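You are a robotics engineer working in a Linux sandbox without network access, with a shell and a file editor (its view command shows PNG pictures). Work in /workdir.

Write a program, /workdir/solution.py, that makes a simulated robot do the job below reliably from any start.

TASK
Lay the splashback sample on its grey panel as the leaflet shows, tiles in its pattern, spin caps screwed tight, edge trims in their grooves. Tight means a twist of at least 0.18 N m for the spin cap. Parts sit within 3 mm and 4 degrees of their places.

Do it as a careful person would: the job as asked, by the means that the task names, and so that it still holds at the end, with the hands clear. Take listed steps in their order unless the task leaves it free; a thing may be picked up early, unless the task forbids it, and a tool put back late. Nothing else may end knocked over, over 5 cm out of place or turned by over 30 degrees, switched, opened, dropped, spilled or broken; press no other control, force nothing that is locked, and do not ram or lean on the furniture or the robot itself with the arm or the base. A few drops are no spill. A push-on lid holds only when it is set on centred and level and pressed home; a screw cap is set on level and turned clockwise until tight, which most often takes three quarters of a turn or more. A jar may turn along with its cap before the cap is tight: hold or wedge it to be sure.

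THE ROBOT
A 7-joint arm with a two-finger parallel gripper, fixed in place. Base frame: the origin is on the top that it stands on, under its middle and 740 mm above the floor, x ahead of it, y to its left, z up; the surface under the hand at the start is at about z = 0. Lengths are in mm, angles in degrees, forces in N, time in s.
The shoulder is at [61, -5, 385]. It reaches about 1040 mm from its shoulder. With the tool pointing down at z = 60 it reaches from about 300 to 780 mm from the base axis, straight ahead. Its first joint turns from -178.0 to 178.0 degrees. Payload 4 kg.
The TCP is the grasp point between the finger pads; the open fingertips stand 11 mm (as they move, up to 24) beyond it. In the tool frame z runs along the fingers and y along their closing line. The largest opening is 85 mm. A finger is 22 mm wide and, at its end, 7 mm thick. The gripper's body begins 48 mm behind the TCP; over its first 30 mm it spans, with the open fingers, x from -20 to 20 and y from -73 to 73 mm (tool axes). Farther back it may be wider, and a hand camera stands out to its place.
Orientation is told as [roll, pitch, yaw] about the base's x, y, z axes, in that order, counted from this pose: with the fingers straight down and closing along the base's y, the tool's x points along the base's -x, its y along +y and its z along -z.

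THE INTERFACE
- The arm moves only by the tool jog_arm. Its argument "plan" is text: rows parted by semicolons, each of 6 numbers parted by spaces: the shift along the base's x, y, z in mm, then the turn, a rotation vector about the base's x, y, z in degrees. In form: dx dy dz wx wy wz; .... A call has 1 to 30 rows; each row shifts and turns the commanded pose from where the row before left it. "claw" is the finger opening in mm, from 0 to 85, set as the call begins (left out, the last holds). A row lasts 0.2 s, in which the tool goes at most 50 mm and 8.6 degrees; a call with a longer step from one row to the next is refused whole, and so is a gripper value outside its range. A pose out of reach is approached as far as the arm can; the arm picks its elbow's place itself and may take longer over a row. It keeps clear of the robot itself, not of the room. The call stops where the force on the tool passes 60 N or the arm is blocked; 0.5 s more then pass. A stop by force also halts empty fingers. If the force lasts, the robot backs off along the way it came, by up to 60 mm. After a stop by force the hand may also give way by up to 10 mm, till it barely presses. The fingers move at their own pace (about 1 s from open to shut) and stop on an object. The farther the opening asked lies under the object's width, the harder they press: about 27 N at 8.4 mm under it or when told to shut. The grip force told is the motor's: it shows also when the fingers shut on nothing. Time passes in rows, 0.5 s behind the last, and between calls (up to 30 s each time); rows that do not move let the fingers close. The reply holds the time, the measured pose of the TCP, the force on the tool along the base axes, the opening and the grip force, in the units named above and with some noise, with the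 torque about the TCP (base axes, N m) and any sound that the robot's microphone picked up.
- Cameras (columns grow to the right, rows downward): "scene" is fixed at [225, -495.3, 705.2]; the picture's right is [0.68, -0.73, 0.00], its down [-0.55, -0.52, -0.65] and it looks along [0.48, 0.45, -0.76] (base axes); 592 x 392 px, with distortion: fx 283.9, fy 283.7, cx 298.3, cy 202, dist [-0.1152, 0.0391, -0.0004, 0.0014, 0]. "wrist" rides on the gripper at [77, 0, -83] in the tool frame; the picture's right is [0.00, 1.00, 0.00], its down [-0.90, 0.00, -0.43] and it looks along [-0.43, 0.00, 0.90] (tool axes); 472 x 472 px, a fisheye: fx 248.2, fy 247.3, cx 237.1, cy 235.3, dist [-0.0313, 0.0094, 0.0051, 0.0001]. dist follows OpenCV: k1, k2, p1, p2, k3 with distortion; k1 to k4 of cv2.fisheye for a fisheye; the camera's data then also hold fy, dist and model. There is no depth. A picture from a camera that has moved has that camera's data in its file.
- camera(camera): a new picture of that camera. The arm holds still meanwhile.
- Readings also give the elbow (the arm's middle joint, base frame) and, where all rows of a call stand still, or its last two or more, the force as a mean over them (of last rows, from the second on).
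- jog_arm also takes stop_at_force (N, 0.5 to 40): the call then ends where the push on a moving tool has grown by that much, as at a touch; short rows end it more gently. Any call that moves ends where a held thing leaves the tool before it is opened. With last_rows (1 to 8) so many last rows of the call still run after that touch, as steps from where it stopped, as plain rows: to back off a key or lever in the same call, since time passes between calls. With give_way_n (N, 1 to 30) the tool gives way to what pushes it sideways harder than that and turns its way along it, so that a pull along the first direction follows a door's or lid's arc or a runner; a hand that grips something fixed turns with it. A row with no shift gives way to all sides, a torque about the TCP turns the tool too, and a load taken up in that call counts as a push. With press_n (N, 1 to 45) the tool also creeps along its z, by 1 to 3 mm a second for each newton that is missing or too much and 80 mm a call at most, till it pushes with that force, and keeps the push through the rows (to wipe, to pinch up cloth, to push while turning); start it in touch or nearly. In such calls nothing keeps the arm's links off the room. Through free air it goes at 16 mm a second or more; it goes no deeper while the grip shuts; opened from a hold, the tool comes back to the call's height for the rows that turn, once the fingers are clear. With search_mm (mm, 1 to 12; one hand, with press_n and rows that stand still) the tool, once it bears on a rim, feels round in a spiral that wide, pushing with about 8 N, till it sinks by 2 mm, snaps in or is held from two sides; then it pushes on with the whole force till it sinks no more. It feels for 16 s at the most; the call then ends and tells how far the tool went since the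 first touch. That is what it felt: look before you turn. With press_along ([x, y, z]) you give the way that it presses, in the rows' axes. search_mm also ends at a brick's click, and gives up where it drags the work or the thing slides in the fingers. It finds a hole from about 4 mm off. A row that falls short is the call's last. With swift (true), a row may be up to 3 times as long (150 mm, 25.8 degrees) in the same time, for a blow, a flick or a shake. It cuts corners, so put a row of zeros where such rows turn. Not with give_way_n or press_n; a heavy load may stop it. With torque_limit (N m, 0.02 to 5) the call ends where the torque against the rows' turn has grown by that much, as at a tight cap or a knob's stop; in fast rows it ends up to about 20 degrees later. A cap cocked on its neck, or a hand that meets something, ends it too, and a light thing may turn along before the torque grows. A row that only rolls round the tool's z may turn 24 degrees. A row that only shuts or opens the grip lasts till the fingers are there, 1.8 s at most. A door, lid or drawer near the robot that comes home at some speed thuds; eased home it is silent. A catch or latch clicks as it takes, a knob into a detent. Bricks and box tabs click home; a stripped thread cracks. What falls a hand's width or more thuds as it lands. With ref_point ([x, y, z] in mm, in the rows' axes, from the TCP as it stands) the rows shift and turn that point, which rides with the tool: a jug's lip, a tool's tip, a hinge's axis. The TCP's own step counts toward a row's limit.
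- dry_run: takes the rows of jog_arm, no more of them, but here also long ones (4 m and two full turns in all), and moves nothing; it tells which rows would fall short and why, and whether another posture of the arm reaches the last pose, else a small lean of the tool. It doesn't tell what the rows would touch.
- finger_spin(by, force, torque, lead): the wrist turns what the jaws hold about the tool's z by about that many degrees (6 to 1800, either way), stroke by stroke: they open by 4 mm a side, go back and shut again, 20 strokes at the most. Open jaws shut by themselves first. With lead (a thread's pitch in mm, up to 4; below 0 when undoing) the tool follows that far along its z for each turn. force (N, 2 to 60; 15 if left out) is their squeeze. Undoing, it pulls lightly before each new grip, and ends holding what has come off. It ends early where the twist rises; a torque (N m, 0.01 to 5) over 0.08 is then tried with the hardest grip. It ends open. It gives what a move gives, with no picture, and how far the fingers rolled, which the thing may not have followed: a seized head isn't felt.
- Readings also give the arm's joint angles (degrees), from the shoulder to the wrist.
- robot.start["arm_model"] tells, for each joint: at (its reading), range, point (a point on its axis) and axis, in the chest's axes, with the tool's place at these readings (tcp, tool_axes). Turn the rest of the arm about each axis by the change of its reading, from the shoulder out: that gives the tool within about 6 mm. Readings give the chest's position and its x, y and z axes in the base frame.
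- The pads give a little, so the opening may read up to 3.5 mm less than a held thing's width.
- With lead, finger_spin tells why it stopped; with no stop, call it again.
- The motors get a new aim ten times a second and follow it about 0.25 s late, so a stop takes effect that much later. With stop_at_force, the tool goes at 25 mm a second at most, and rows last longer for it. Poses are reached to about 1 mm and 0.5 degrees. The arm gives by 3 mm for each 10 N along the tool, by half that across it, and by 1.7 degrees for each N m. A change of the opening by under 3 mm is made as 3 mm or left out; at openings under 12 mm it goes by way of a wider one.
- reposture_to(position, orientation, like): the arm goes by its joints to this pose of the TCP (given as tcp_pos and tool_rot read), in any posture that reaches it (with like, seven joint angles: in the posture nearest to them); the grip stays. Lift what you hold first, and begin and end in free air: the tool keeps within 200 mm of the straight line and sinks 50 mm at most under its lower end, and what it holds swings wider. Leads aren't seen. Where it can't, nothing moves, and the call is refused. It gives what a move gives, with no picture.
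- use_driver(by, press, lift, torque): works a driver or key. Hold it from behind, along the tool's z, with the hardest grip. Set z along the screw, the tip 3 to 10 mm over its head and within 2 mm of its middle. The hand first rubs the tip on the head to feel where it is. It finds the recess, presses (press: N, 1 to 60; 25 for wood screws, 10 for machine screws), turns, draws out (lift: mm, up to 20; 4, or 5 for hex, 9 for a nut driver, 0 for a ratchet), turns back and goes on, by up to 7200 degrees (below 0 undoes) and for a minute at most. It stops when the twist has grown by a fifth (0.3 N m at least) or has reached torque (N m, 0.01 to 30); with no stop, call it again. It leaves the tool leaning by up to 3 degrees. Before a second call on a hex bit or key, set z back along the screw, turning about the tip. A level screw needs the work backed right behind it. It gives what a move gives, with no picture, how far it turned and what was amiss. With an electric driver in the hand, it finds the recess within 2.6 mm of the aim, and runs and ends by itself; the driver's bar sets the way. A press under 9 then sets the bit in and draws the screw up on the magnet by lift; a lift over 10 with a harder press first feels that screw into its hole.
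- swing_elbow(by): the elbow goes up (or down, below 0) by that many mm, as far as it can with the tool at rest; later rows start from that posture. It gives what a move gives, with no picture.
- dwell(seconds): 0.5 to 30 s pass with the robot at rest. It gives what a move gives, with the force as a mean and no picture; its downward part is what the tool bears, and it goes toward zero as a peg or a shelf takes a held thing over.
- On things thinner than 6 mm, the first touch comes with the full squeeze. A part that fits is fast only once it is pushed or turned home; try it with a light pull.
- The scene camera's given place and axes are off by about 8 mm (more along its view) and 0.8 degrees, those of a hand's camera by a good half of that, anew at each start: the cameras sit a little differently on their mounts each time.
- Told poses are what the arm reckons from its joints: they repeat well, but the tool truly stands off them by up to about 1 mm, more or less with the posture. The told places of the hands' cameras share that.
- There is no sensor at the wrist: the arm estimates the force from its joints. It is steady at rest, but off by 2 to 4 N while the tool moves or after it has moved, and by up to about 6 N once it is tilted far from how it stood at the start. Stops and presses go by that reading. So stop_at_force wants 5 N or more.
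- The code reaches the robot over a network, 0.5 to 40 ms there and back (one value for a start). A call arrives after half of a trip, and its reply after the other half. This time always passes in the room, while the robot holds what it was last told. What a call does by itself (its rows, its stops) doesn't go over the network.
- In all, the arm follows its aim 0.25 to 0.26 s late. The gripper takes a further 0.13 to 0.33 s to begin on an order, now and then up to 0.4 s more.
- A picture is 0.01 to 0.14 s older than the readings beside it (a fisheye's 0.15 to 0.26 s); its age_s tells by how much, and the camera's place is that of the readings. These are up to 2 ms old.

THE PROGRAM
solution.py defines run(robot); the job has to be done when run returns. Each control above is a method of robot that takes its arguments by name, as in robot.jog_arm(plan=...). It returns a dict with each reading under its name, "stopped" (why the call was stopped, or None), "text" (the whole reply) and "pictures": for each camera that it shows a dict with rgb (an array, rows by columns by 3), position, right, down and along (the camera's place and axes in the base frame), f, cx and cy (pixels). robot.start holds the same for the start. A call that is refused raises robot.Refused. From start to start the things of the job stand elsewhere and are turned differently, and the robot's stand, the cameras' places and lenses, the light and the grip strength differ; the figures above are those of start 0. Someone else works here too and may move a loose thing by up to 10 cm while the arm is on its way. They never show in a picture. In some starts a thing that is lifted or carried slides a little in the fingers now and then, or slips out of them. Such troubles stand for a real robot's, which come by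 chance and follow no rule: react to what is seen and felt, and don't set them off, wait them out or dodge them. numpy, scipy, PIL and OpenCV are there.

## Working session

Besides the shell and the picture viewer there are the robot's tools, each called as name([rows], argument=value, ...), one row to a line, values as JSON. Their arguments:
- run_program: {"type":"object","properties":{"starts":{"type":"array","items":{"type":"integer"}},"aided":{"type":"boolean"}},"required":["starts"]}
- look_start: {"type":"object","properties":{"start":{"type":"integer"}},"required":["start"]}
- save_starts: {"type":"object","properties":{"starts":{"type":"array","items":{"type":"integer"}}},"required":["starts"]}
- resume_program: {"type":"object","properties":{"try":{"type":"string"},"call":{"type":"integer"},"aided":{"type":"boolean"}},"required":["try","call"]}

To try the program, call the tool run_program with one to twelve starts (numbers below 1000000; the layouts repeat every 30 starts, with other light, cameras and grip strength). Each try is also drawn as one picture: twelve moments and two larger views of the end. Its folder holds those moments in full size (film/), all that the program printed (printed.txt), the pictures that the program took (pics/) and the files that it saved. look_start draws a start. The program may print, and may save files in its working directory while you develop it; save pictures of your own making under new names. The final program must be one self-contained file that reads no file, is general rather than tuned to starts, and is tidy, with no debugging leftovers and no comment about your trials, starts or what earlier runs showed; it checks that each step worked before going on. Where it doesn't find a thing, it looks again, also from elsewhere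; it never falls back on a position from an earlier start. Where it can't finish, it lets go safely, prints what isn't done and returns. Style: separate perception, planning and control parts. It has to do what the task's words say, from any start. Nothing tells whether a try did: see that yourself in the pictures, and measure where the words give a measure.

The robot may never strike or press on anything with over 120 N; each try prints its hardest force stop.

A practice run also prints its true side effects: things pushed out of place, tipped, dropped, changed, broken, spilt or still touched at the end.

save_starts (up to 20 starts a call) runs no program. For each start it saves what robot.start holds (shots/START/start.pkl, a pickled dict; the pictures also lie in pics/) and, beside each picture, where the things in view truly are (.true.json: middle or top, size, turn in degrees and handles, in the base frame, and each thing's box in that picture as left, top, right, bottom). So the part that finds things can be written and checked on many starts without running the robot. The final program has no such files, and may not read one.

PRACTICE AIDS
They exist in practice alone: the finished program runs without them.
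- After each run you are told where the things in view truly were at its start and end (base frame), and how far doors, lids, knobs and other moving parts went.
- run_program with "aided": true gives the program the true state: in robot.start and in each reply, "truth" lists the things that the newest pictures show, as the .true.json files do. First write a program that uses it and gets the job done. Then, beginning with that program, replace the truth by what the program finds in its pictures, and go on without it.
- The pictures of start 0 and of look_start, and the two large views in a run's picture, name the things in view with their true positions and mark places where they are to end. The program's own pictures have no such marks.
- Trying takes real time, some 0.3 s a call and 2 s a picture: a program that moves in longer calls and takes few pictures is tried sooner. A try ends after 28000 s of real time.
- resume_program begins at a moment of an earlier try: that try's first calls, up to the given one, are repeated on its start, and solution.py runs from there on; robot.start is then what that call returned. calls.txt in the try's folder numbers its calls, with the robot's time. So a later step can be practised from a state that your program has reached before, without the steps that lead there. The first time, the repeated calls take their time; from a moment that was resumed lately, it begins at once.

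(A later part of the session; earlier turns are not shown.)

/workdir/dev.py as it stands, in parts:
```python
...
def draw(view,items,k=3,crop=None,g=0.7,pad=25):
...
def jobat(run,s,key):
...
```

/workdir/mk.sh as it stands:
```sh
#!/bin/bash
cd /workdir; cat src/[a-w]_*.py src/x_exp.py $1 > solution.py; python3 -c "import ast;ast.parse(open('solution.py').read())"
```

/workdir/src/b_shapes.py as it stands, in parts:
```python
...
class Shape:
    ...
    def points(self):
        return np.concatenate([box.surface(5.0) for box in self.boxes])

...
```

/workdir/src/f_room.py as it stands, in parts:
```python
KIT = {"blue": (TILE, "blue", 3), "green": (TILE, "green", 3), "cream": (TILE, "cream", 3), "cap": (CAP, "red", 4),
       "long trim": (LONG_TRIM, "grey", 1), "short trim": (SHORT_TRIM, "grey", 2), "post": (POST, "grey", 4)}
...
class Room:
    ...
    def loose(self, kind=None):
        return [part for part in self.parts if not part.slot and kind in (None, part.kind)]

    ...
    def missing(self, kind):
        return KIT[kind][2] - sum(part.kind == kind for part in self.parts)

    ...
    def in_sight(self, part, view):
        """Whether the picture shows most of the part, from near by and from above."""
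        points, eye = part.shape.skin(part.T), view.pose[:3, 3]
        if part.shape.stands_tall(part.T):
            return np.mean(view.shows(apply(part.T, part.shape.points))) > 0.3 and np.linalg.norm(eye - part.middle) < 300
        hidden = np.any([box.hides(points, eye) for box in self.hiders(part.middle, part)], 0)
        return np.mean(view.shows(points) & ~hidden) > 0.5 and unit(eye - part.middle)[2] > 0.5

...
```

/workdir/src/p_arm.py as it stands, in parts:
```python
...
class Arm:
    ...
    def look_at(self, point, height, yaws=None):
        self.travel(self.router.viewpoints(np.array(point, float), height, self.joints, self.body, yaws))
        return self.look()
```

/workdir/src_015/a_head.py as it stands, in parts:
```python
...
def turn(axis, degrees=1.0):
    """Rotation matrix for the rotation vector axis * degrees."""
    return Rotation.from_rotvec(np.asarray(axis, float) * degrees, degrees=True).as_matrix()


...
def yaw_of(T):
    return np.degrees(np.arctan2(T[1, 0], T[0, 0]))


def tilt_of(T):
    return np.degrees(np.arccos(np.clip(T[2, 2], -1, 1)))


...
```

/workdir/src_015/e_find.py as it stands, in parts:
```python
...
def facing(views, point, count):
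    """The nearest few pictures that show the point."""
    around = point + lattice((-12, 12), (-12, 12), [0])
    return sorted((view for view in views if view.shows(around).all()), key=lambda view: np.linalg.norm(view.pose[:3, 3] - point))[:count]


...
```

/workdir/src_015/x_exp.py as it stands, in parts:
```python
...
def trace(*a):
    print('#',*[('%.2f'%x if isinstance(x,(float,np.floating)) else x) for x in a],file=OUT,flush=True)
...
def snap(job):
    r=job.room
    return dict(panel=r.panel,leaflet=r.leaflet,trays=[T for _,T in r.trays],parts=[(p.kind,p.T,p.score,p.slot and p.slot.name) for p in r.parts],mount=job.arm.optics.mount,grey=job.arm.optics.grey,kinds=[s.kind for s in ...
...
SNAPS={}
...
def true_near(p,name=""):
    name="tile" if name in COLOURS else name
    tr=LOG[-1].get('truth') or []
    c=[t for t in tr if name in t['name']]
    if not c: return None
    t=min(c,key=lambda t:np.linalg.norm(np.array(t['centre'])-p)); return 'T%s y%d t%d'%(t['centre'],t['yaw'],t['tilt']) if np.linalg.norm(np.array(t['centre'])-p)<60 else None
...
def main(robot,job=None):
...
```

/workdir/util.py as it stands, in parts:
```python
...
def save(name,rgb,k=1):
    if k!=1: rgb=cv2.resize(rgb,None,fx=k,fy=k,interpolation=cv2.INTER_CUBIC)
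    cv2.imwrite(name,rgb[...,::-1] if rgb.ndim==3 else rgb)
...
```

```bash
cd /workdir; cat > a1.py <<'E'
from dev import *
ims=[]
for s,kind,key in ((27,'long trim','long trim'),(1,'long trim','long trim'),(24,'long trim','long trim'),(24,'short trim',None),(8,'post',None),(9,'post',None)):
    job=jobat('016',s,key); room=job.room
    p=room.loose(kind)[0]
    n=len(job.log); idx=range(n) if key is None else [i for i in range(n) if job.log[i]['tag']=='survey']
    idx=list(idx)[-12:]
    V=facing([job.view(i) for i in idx],p.middle,1)
    print(s,kind,p.middle,tilt_of(p.T),p.score,len(V))
    im=draw(V[0],[(p.shape,p.T)],2,crop=260 if 'trim' in kind else 130)
    ims.append(cv2.resize(im,(520,520),interpolation=cv2.INTER_CUBIC))
    del job
save('v/a.png',np.vstack([np.hstack(ims[:3]),np.hstack(ims[3:])]))
E
python3 a1.py; cat util.py | head -30
```

```text
27 long trim [ 657.39 -209.14    7.  ] 100.19507033228476 0.4757065162165339 1
1 long trim [ 453.5  -359.37    6.  ] 90.00000000005745 0.7192031826317838 1
24 long trim [ 748.51 -232.71   17.6 ] 144.59864346389003 0.4148171090918568 1
24 short trim [ 752.21 -163.22   15.  ] 90.00000073849093 0.6781068283144044 1
8 post [ 118.17 -156.17   10.39] 99.33505955540647 0.6560853719711304 0
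import pickle, numpy as np, cv2, json
def load(s): return pickle.load(open(f'/workdir/shots/{s}/start.pkl','rb'))
def save(name,rgb,k=1):
    if k!=1: rgb=cv2.resize(rgb,None,fx=k,fy=k,interpolation=cv2.INTER_CUBIC)
    cv2.imwrite(name,rgb[...,::-1] if rgb.ndim==3 else rgb)
def rd(p): return cv2.imread(p)[...,::-1]
def mont(ims,cols,k=1):
    h=max(i.shape[0] for i in ims); w=max(i.shape[1] for i in ims)
    rows=(len(ims)+cols-1)//cols
    m=np.zeros((rows*h,cols*w,3),np.uint8)
    for n,i in enumerate(ims):
        if i.ndim==2: i=np.dstack([i]*3)
        m[n//cols*h:n//cols*h+i.shape[0],n%cols*w:n%cols*w+i.shape[1]]=i
    return m if k==1 else cv2.resize(m,None,fx=k,fy=k,interpolation=cv2.INTER_CUBIC)
def bright(im,g=0.7): return (255*(im/255.)**g).astype(np.uint8)
class Cam:
    def __init__(s,d):
        s.p=np.array(d['position'],float); R=np.array([d['right'],d['down'],d['along']],float).T
        u,_,v=np.linalg.svd(R); s.R=u@v
        s.f=np.array([d['f'],d['fy']]); s.c=np.array([d['cx'],d['cy']]); s.k=np.array(d['dist'],float); s.fish=d['model']=='fisheye'
        s.rgb=d.get('rgb'); s.K=np.array([[s.f[0],0,s.c[0]],[0,s.f[1],s.c[1]],[0,0,1]])
    def proj(s,P):
        Q=(np.asarray(P,float)-s.p)@s.R
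        if s.fish:
            r=np.hypot(Q[...,0],Q[...,1])+1e-12; t=np.arctan2(r,Q[...,2]); t2=t*t;k=s.k
            td=t*(1+t2*(k[0]+t2*(k[1]+t2*(k[2]+t2*k[3]))))
            return Q[...,:2]*(td/r)[...,None]*s.f+s.c
        x=Q[...,0]/Q[...,2];y=Q[...,1]/Q[...,2];r2=x*x+y*y;k1,k2,p1,p2,k3=s.k
        g=1+r2*(k1+r2*(k2+r2*k3))
        return np.stack([x*g+2*p1*x*y+p2*(r2+2*x*x),y*g+p1*(r2+2*y*y)+2*p2*x*y],-1)*s.f+s.cTraceback (most recent call last):
  File "/workdir/a1.py", line 10, in <module>
    im=draw(V[0],[(p.shape,p.T)],2,crop=260 if 'trim' in kind else 130)
            ~^^^
IndexError: list index out of range
```

View /workdir/v/a.png

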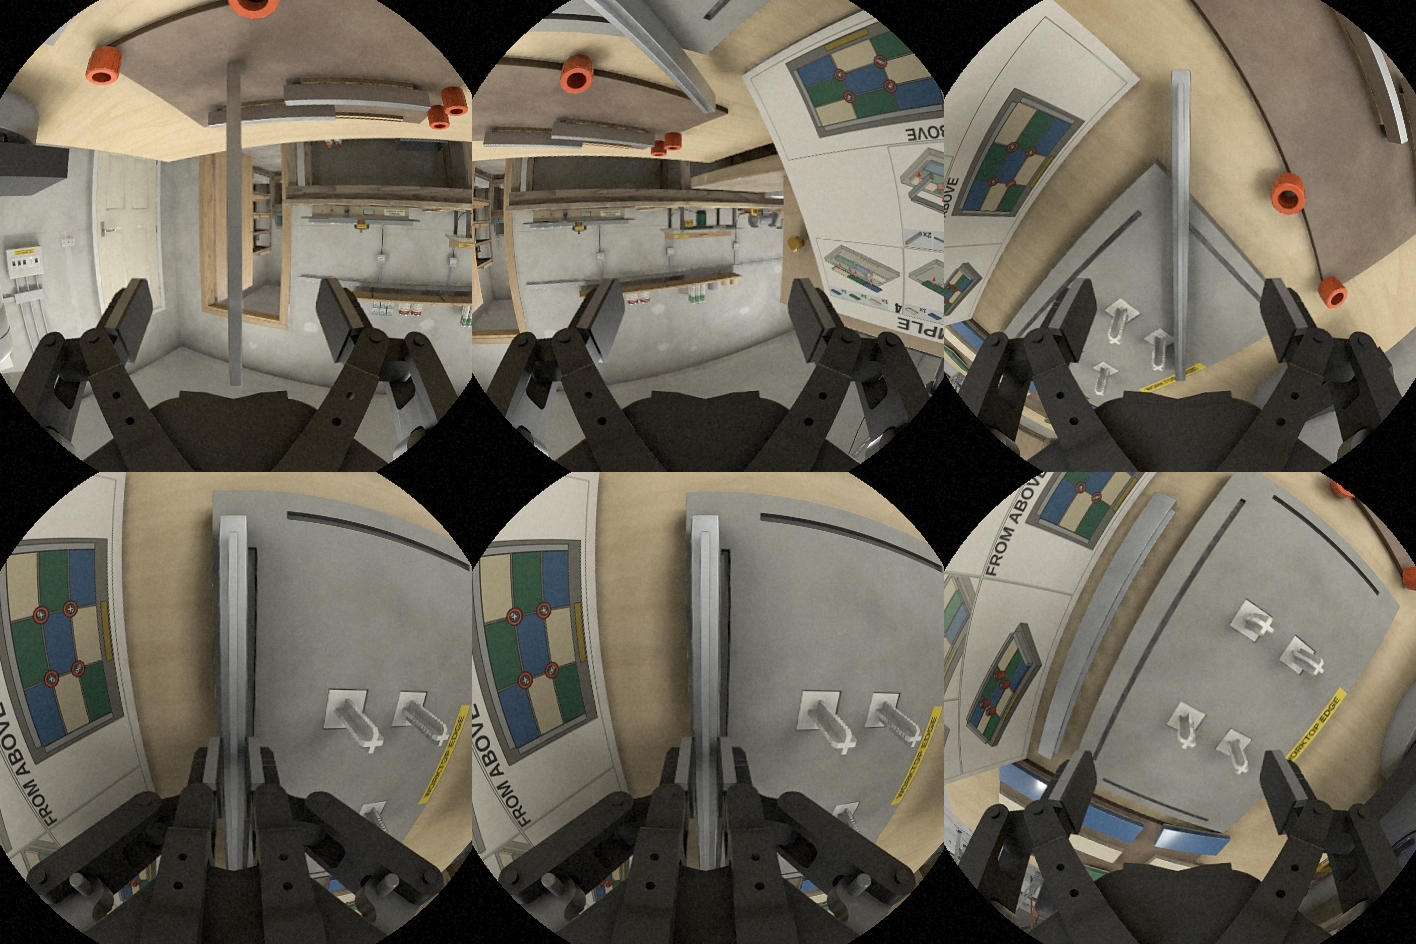

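```bash
cd /workdir; cat > a1.py <<'E'
from dev import *
ims=[]
for s,kind,key in ((27,'long trim','long trim'),(1,'long trim','long trim'),(24,'long trim','long trim'),(1,'long trim',None),(8,'post',None),(9,'post',None)):
    job=jobat('016',s,key); room=job.room
    p=room.loose(kind)[0]
    n=len(job.log); idx=range(n) if key is None else [i for i in range(n) if job.log[i]['tag']=='survey']
    idx=list(idx)[-30:]
    V=[v for v in facing([job.view(i) for i in idx],p.middle,8) if room.in_sight(p,v)]
    print(s,kind,p.middle,tilt_of(p.T),p.score,len(V))
    im=draw(V[0],[(p.shape,p.T)],2,crop=300 if 'trim' in kind else 170)
    ims.append(cv2.resize(im,(520,520),interpolation=cv2.INTER_CUBIC))
    del job
save('v/a.png',np.vstack([np.hstack(ims[:3]),np.hstack(ims[3:])]))
E
python3 a1.py
```

```text
27 long trim [ 657.39 -209.14    7.  ] 100.19507033228476 0.4757065162165339 2
1 long trim [ 453.5  -359.37    6.  ] 90.00000000005745 0.7192031826317838 3
24 long trim [ 748.51 -232.71   17.6 ] 144.59864346389003 0.4148171090918568 2
1 long trim [  32.01 -211.16   11.16] 61.96830884387445 0.5400845929194666 8
8 post [ 118.17 -156.17   10.39] 99.33505955540647 0.6560853719711304 0Traceback (most recent call last):
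  File "/workdir/a1.py", line 10, in <module>
    im=draw(V[0],[(p.shape,p.T)],2,crop=300 if 'trim' in kind else 170)
            ~^^^
IndexError: list index out of range
```

View /workdir/v/a.png

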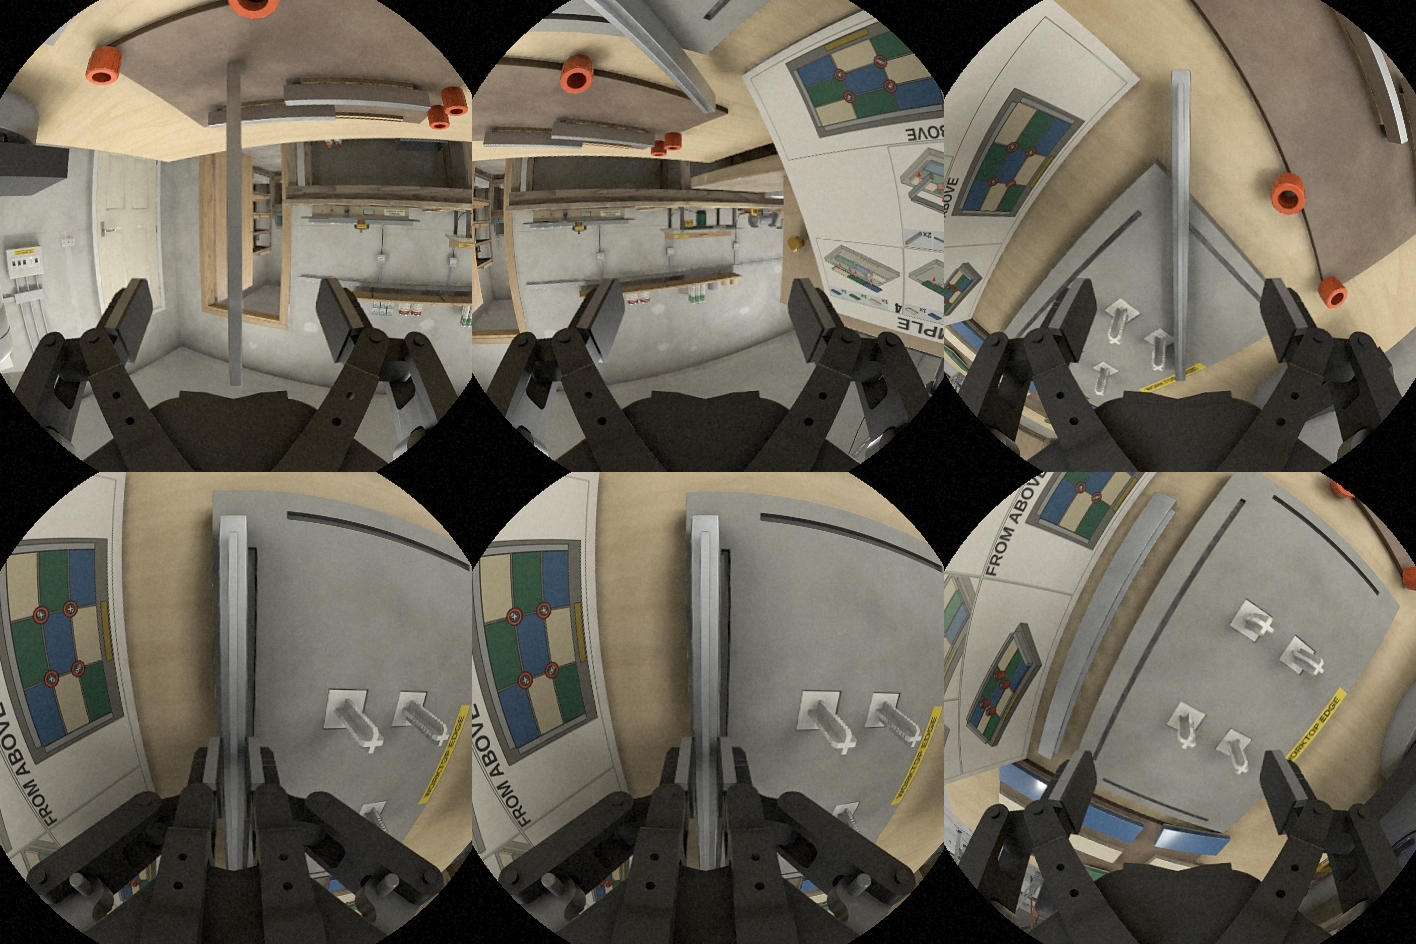

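```bash
cd /workdir; sed -i 's/V=\[v for v in facing(\[job.view(i) for i in idx\],p.middle,8) if room.in_sight(p,v)\]/V=facing([job.view(i) for i in (idx if s!=8 else range(14,n))],p.middle,8); V=[v for v in V if room.in_sight(p,v)] or V/' a1.py; python3 a1.py; ls -la v/a.png
```

```text
27 long trim [ 657.39 -209.14    7.  ] 100.19507033228476 0.4757065162165339 2
1 long trim [ 453.5  -359.37    6.  ] 90.00000000005745 0.7192031826317838 3
24 long trim [ 748.51 -232.71   17.6 ] 144.59864346389003 0.4148171090918568 2
1 long trim [  32.01 -211.16   11.16] 61.96830884387445 0.5400845929194666 8
8 post [ 118.17 -156.17   10.39] 99.33505955540647 0.6560853719711304 8
9 post [734.09  61.42  25.85] 25.686954118587323 0.6245220899581909 2
-rw-r--r-- 1 agent agent 1402758 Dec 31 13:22 v/a.png
```

View /workdir/v/a.png

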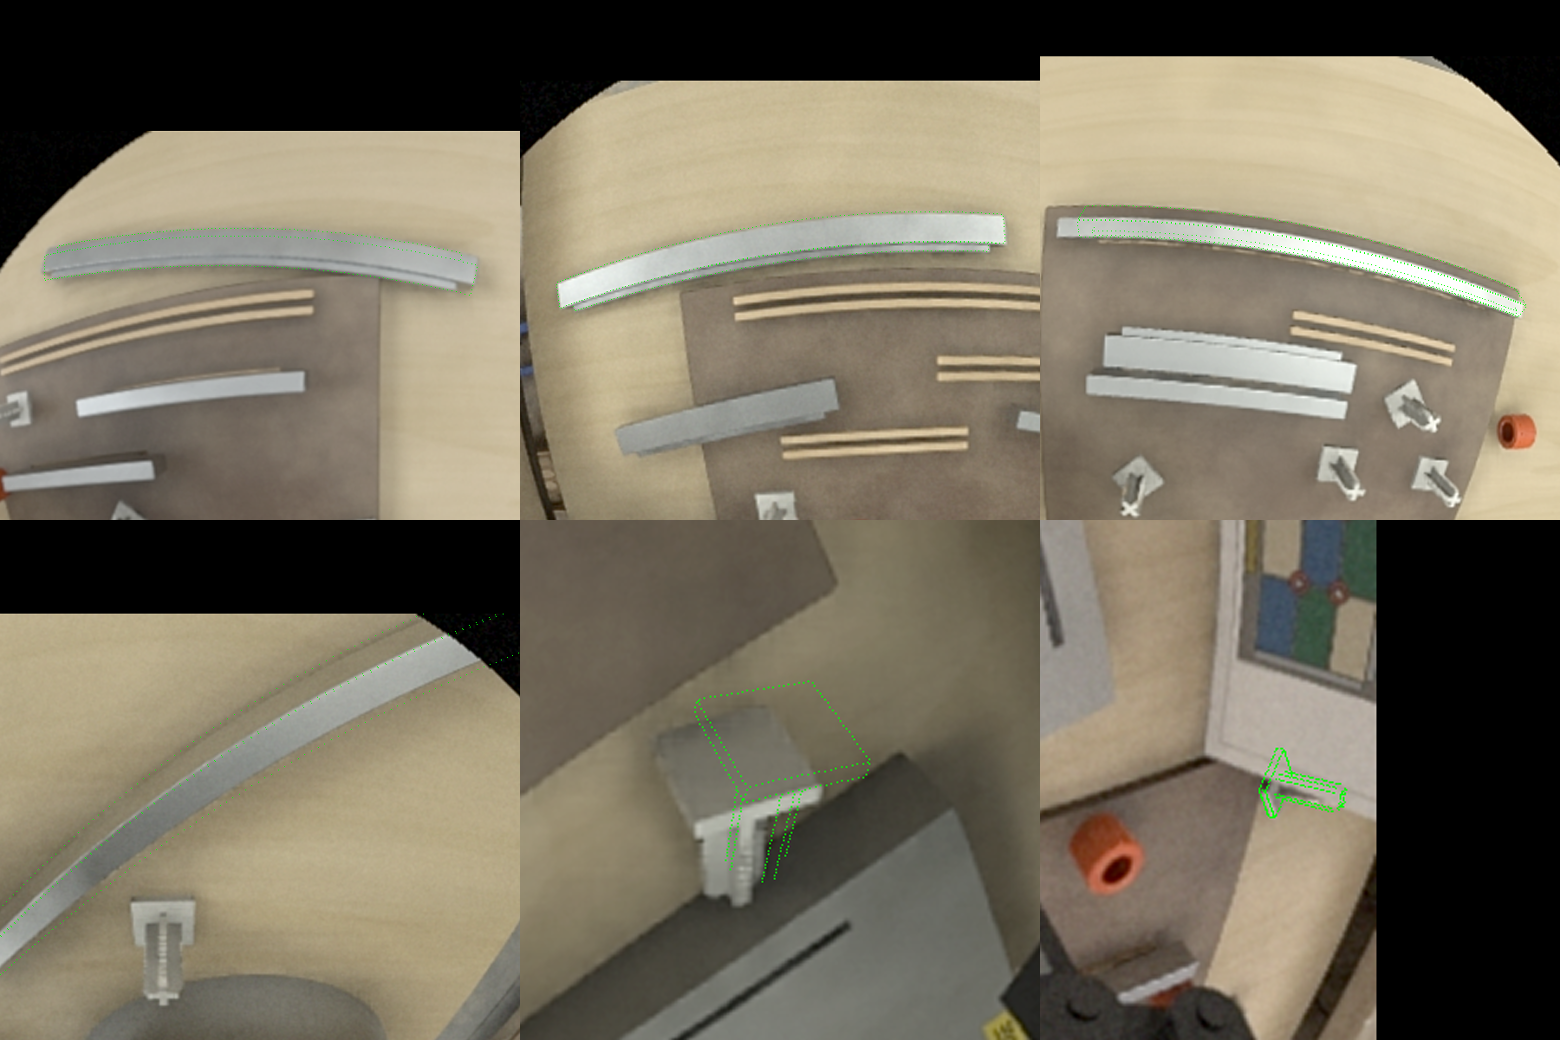

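```bash
cd /workdir; cat > e8.py <<'E'
def prepare(job):
    arm,room=job.arm,job.room; SNAPS['survey']=snap(job)
    for n,p in enumerate(room.parts):
        if p.shape.ends:
            TAG[0]='trim%d'%n; h=yaw_of(p.T); L=p.shape.points[:,0].max()
            for yaw,d in ((h+90,55),(h+270,55),(h,L+40),(h+180,L+40)):
                try: arm.look_at(p.middle*(1,1,0)+Z*15-turn(Z,yaw)@X*d,165,[yaw])
                except Trouble as t: trace('no view',t)
            trace(p.kind,p.middle,tilt_of(p.T),p.score,true_near(p.middle,'trim'))
    trace('missing',{k:room.missing(k) for k in KIT if room.missing(k)})
    job.slots=[]; job.assemble=lambda:None; job.finish=lambda:None
def run(robot): main(robot)
E
./mk.sh e8.py
```

```text
(no output)
```

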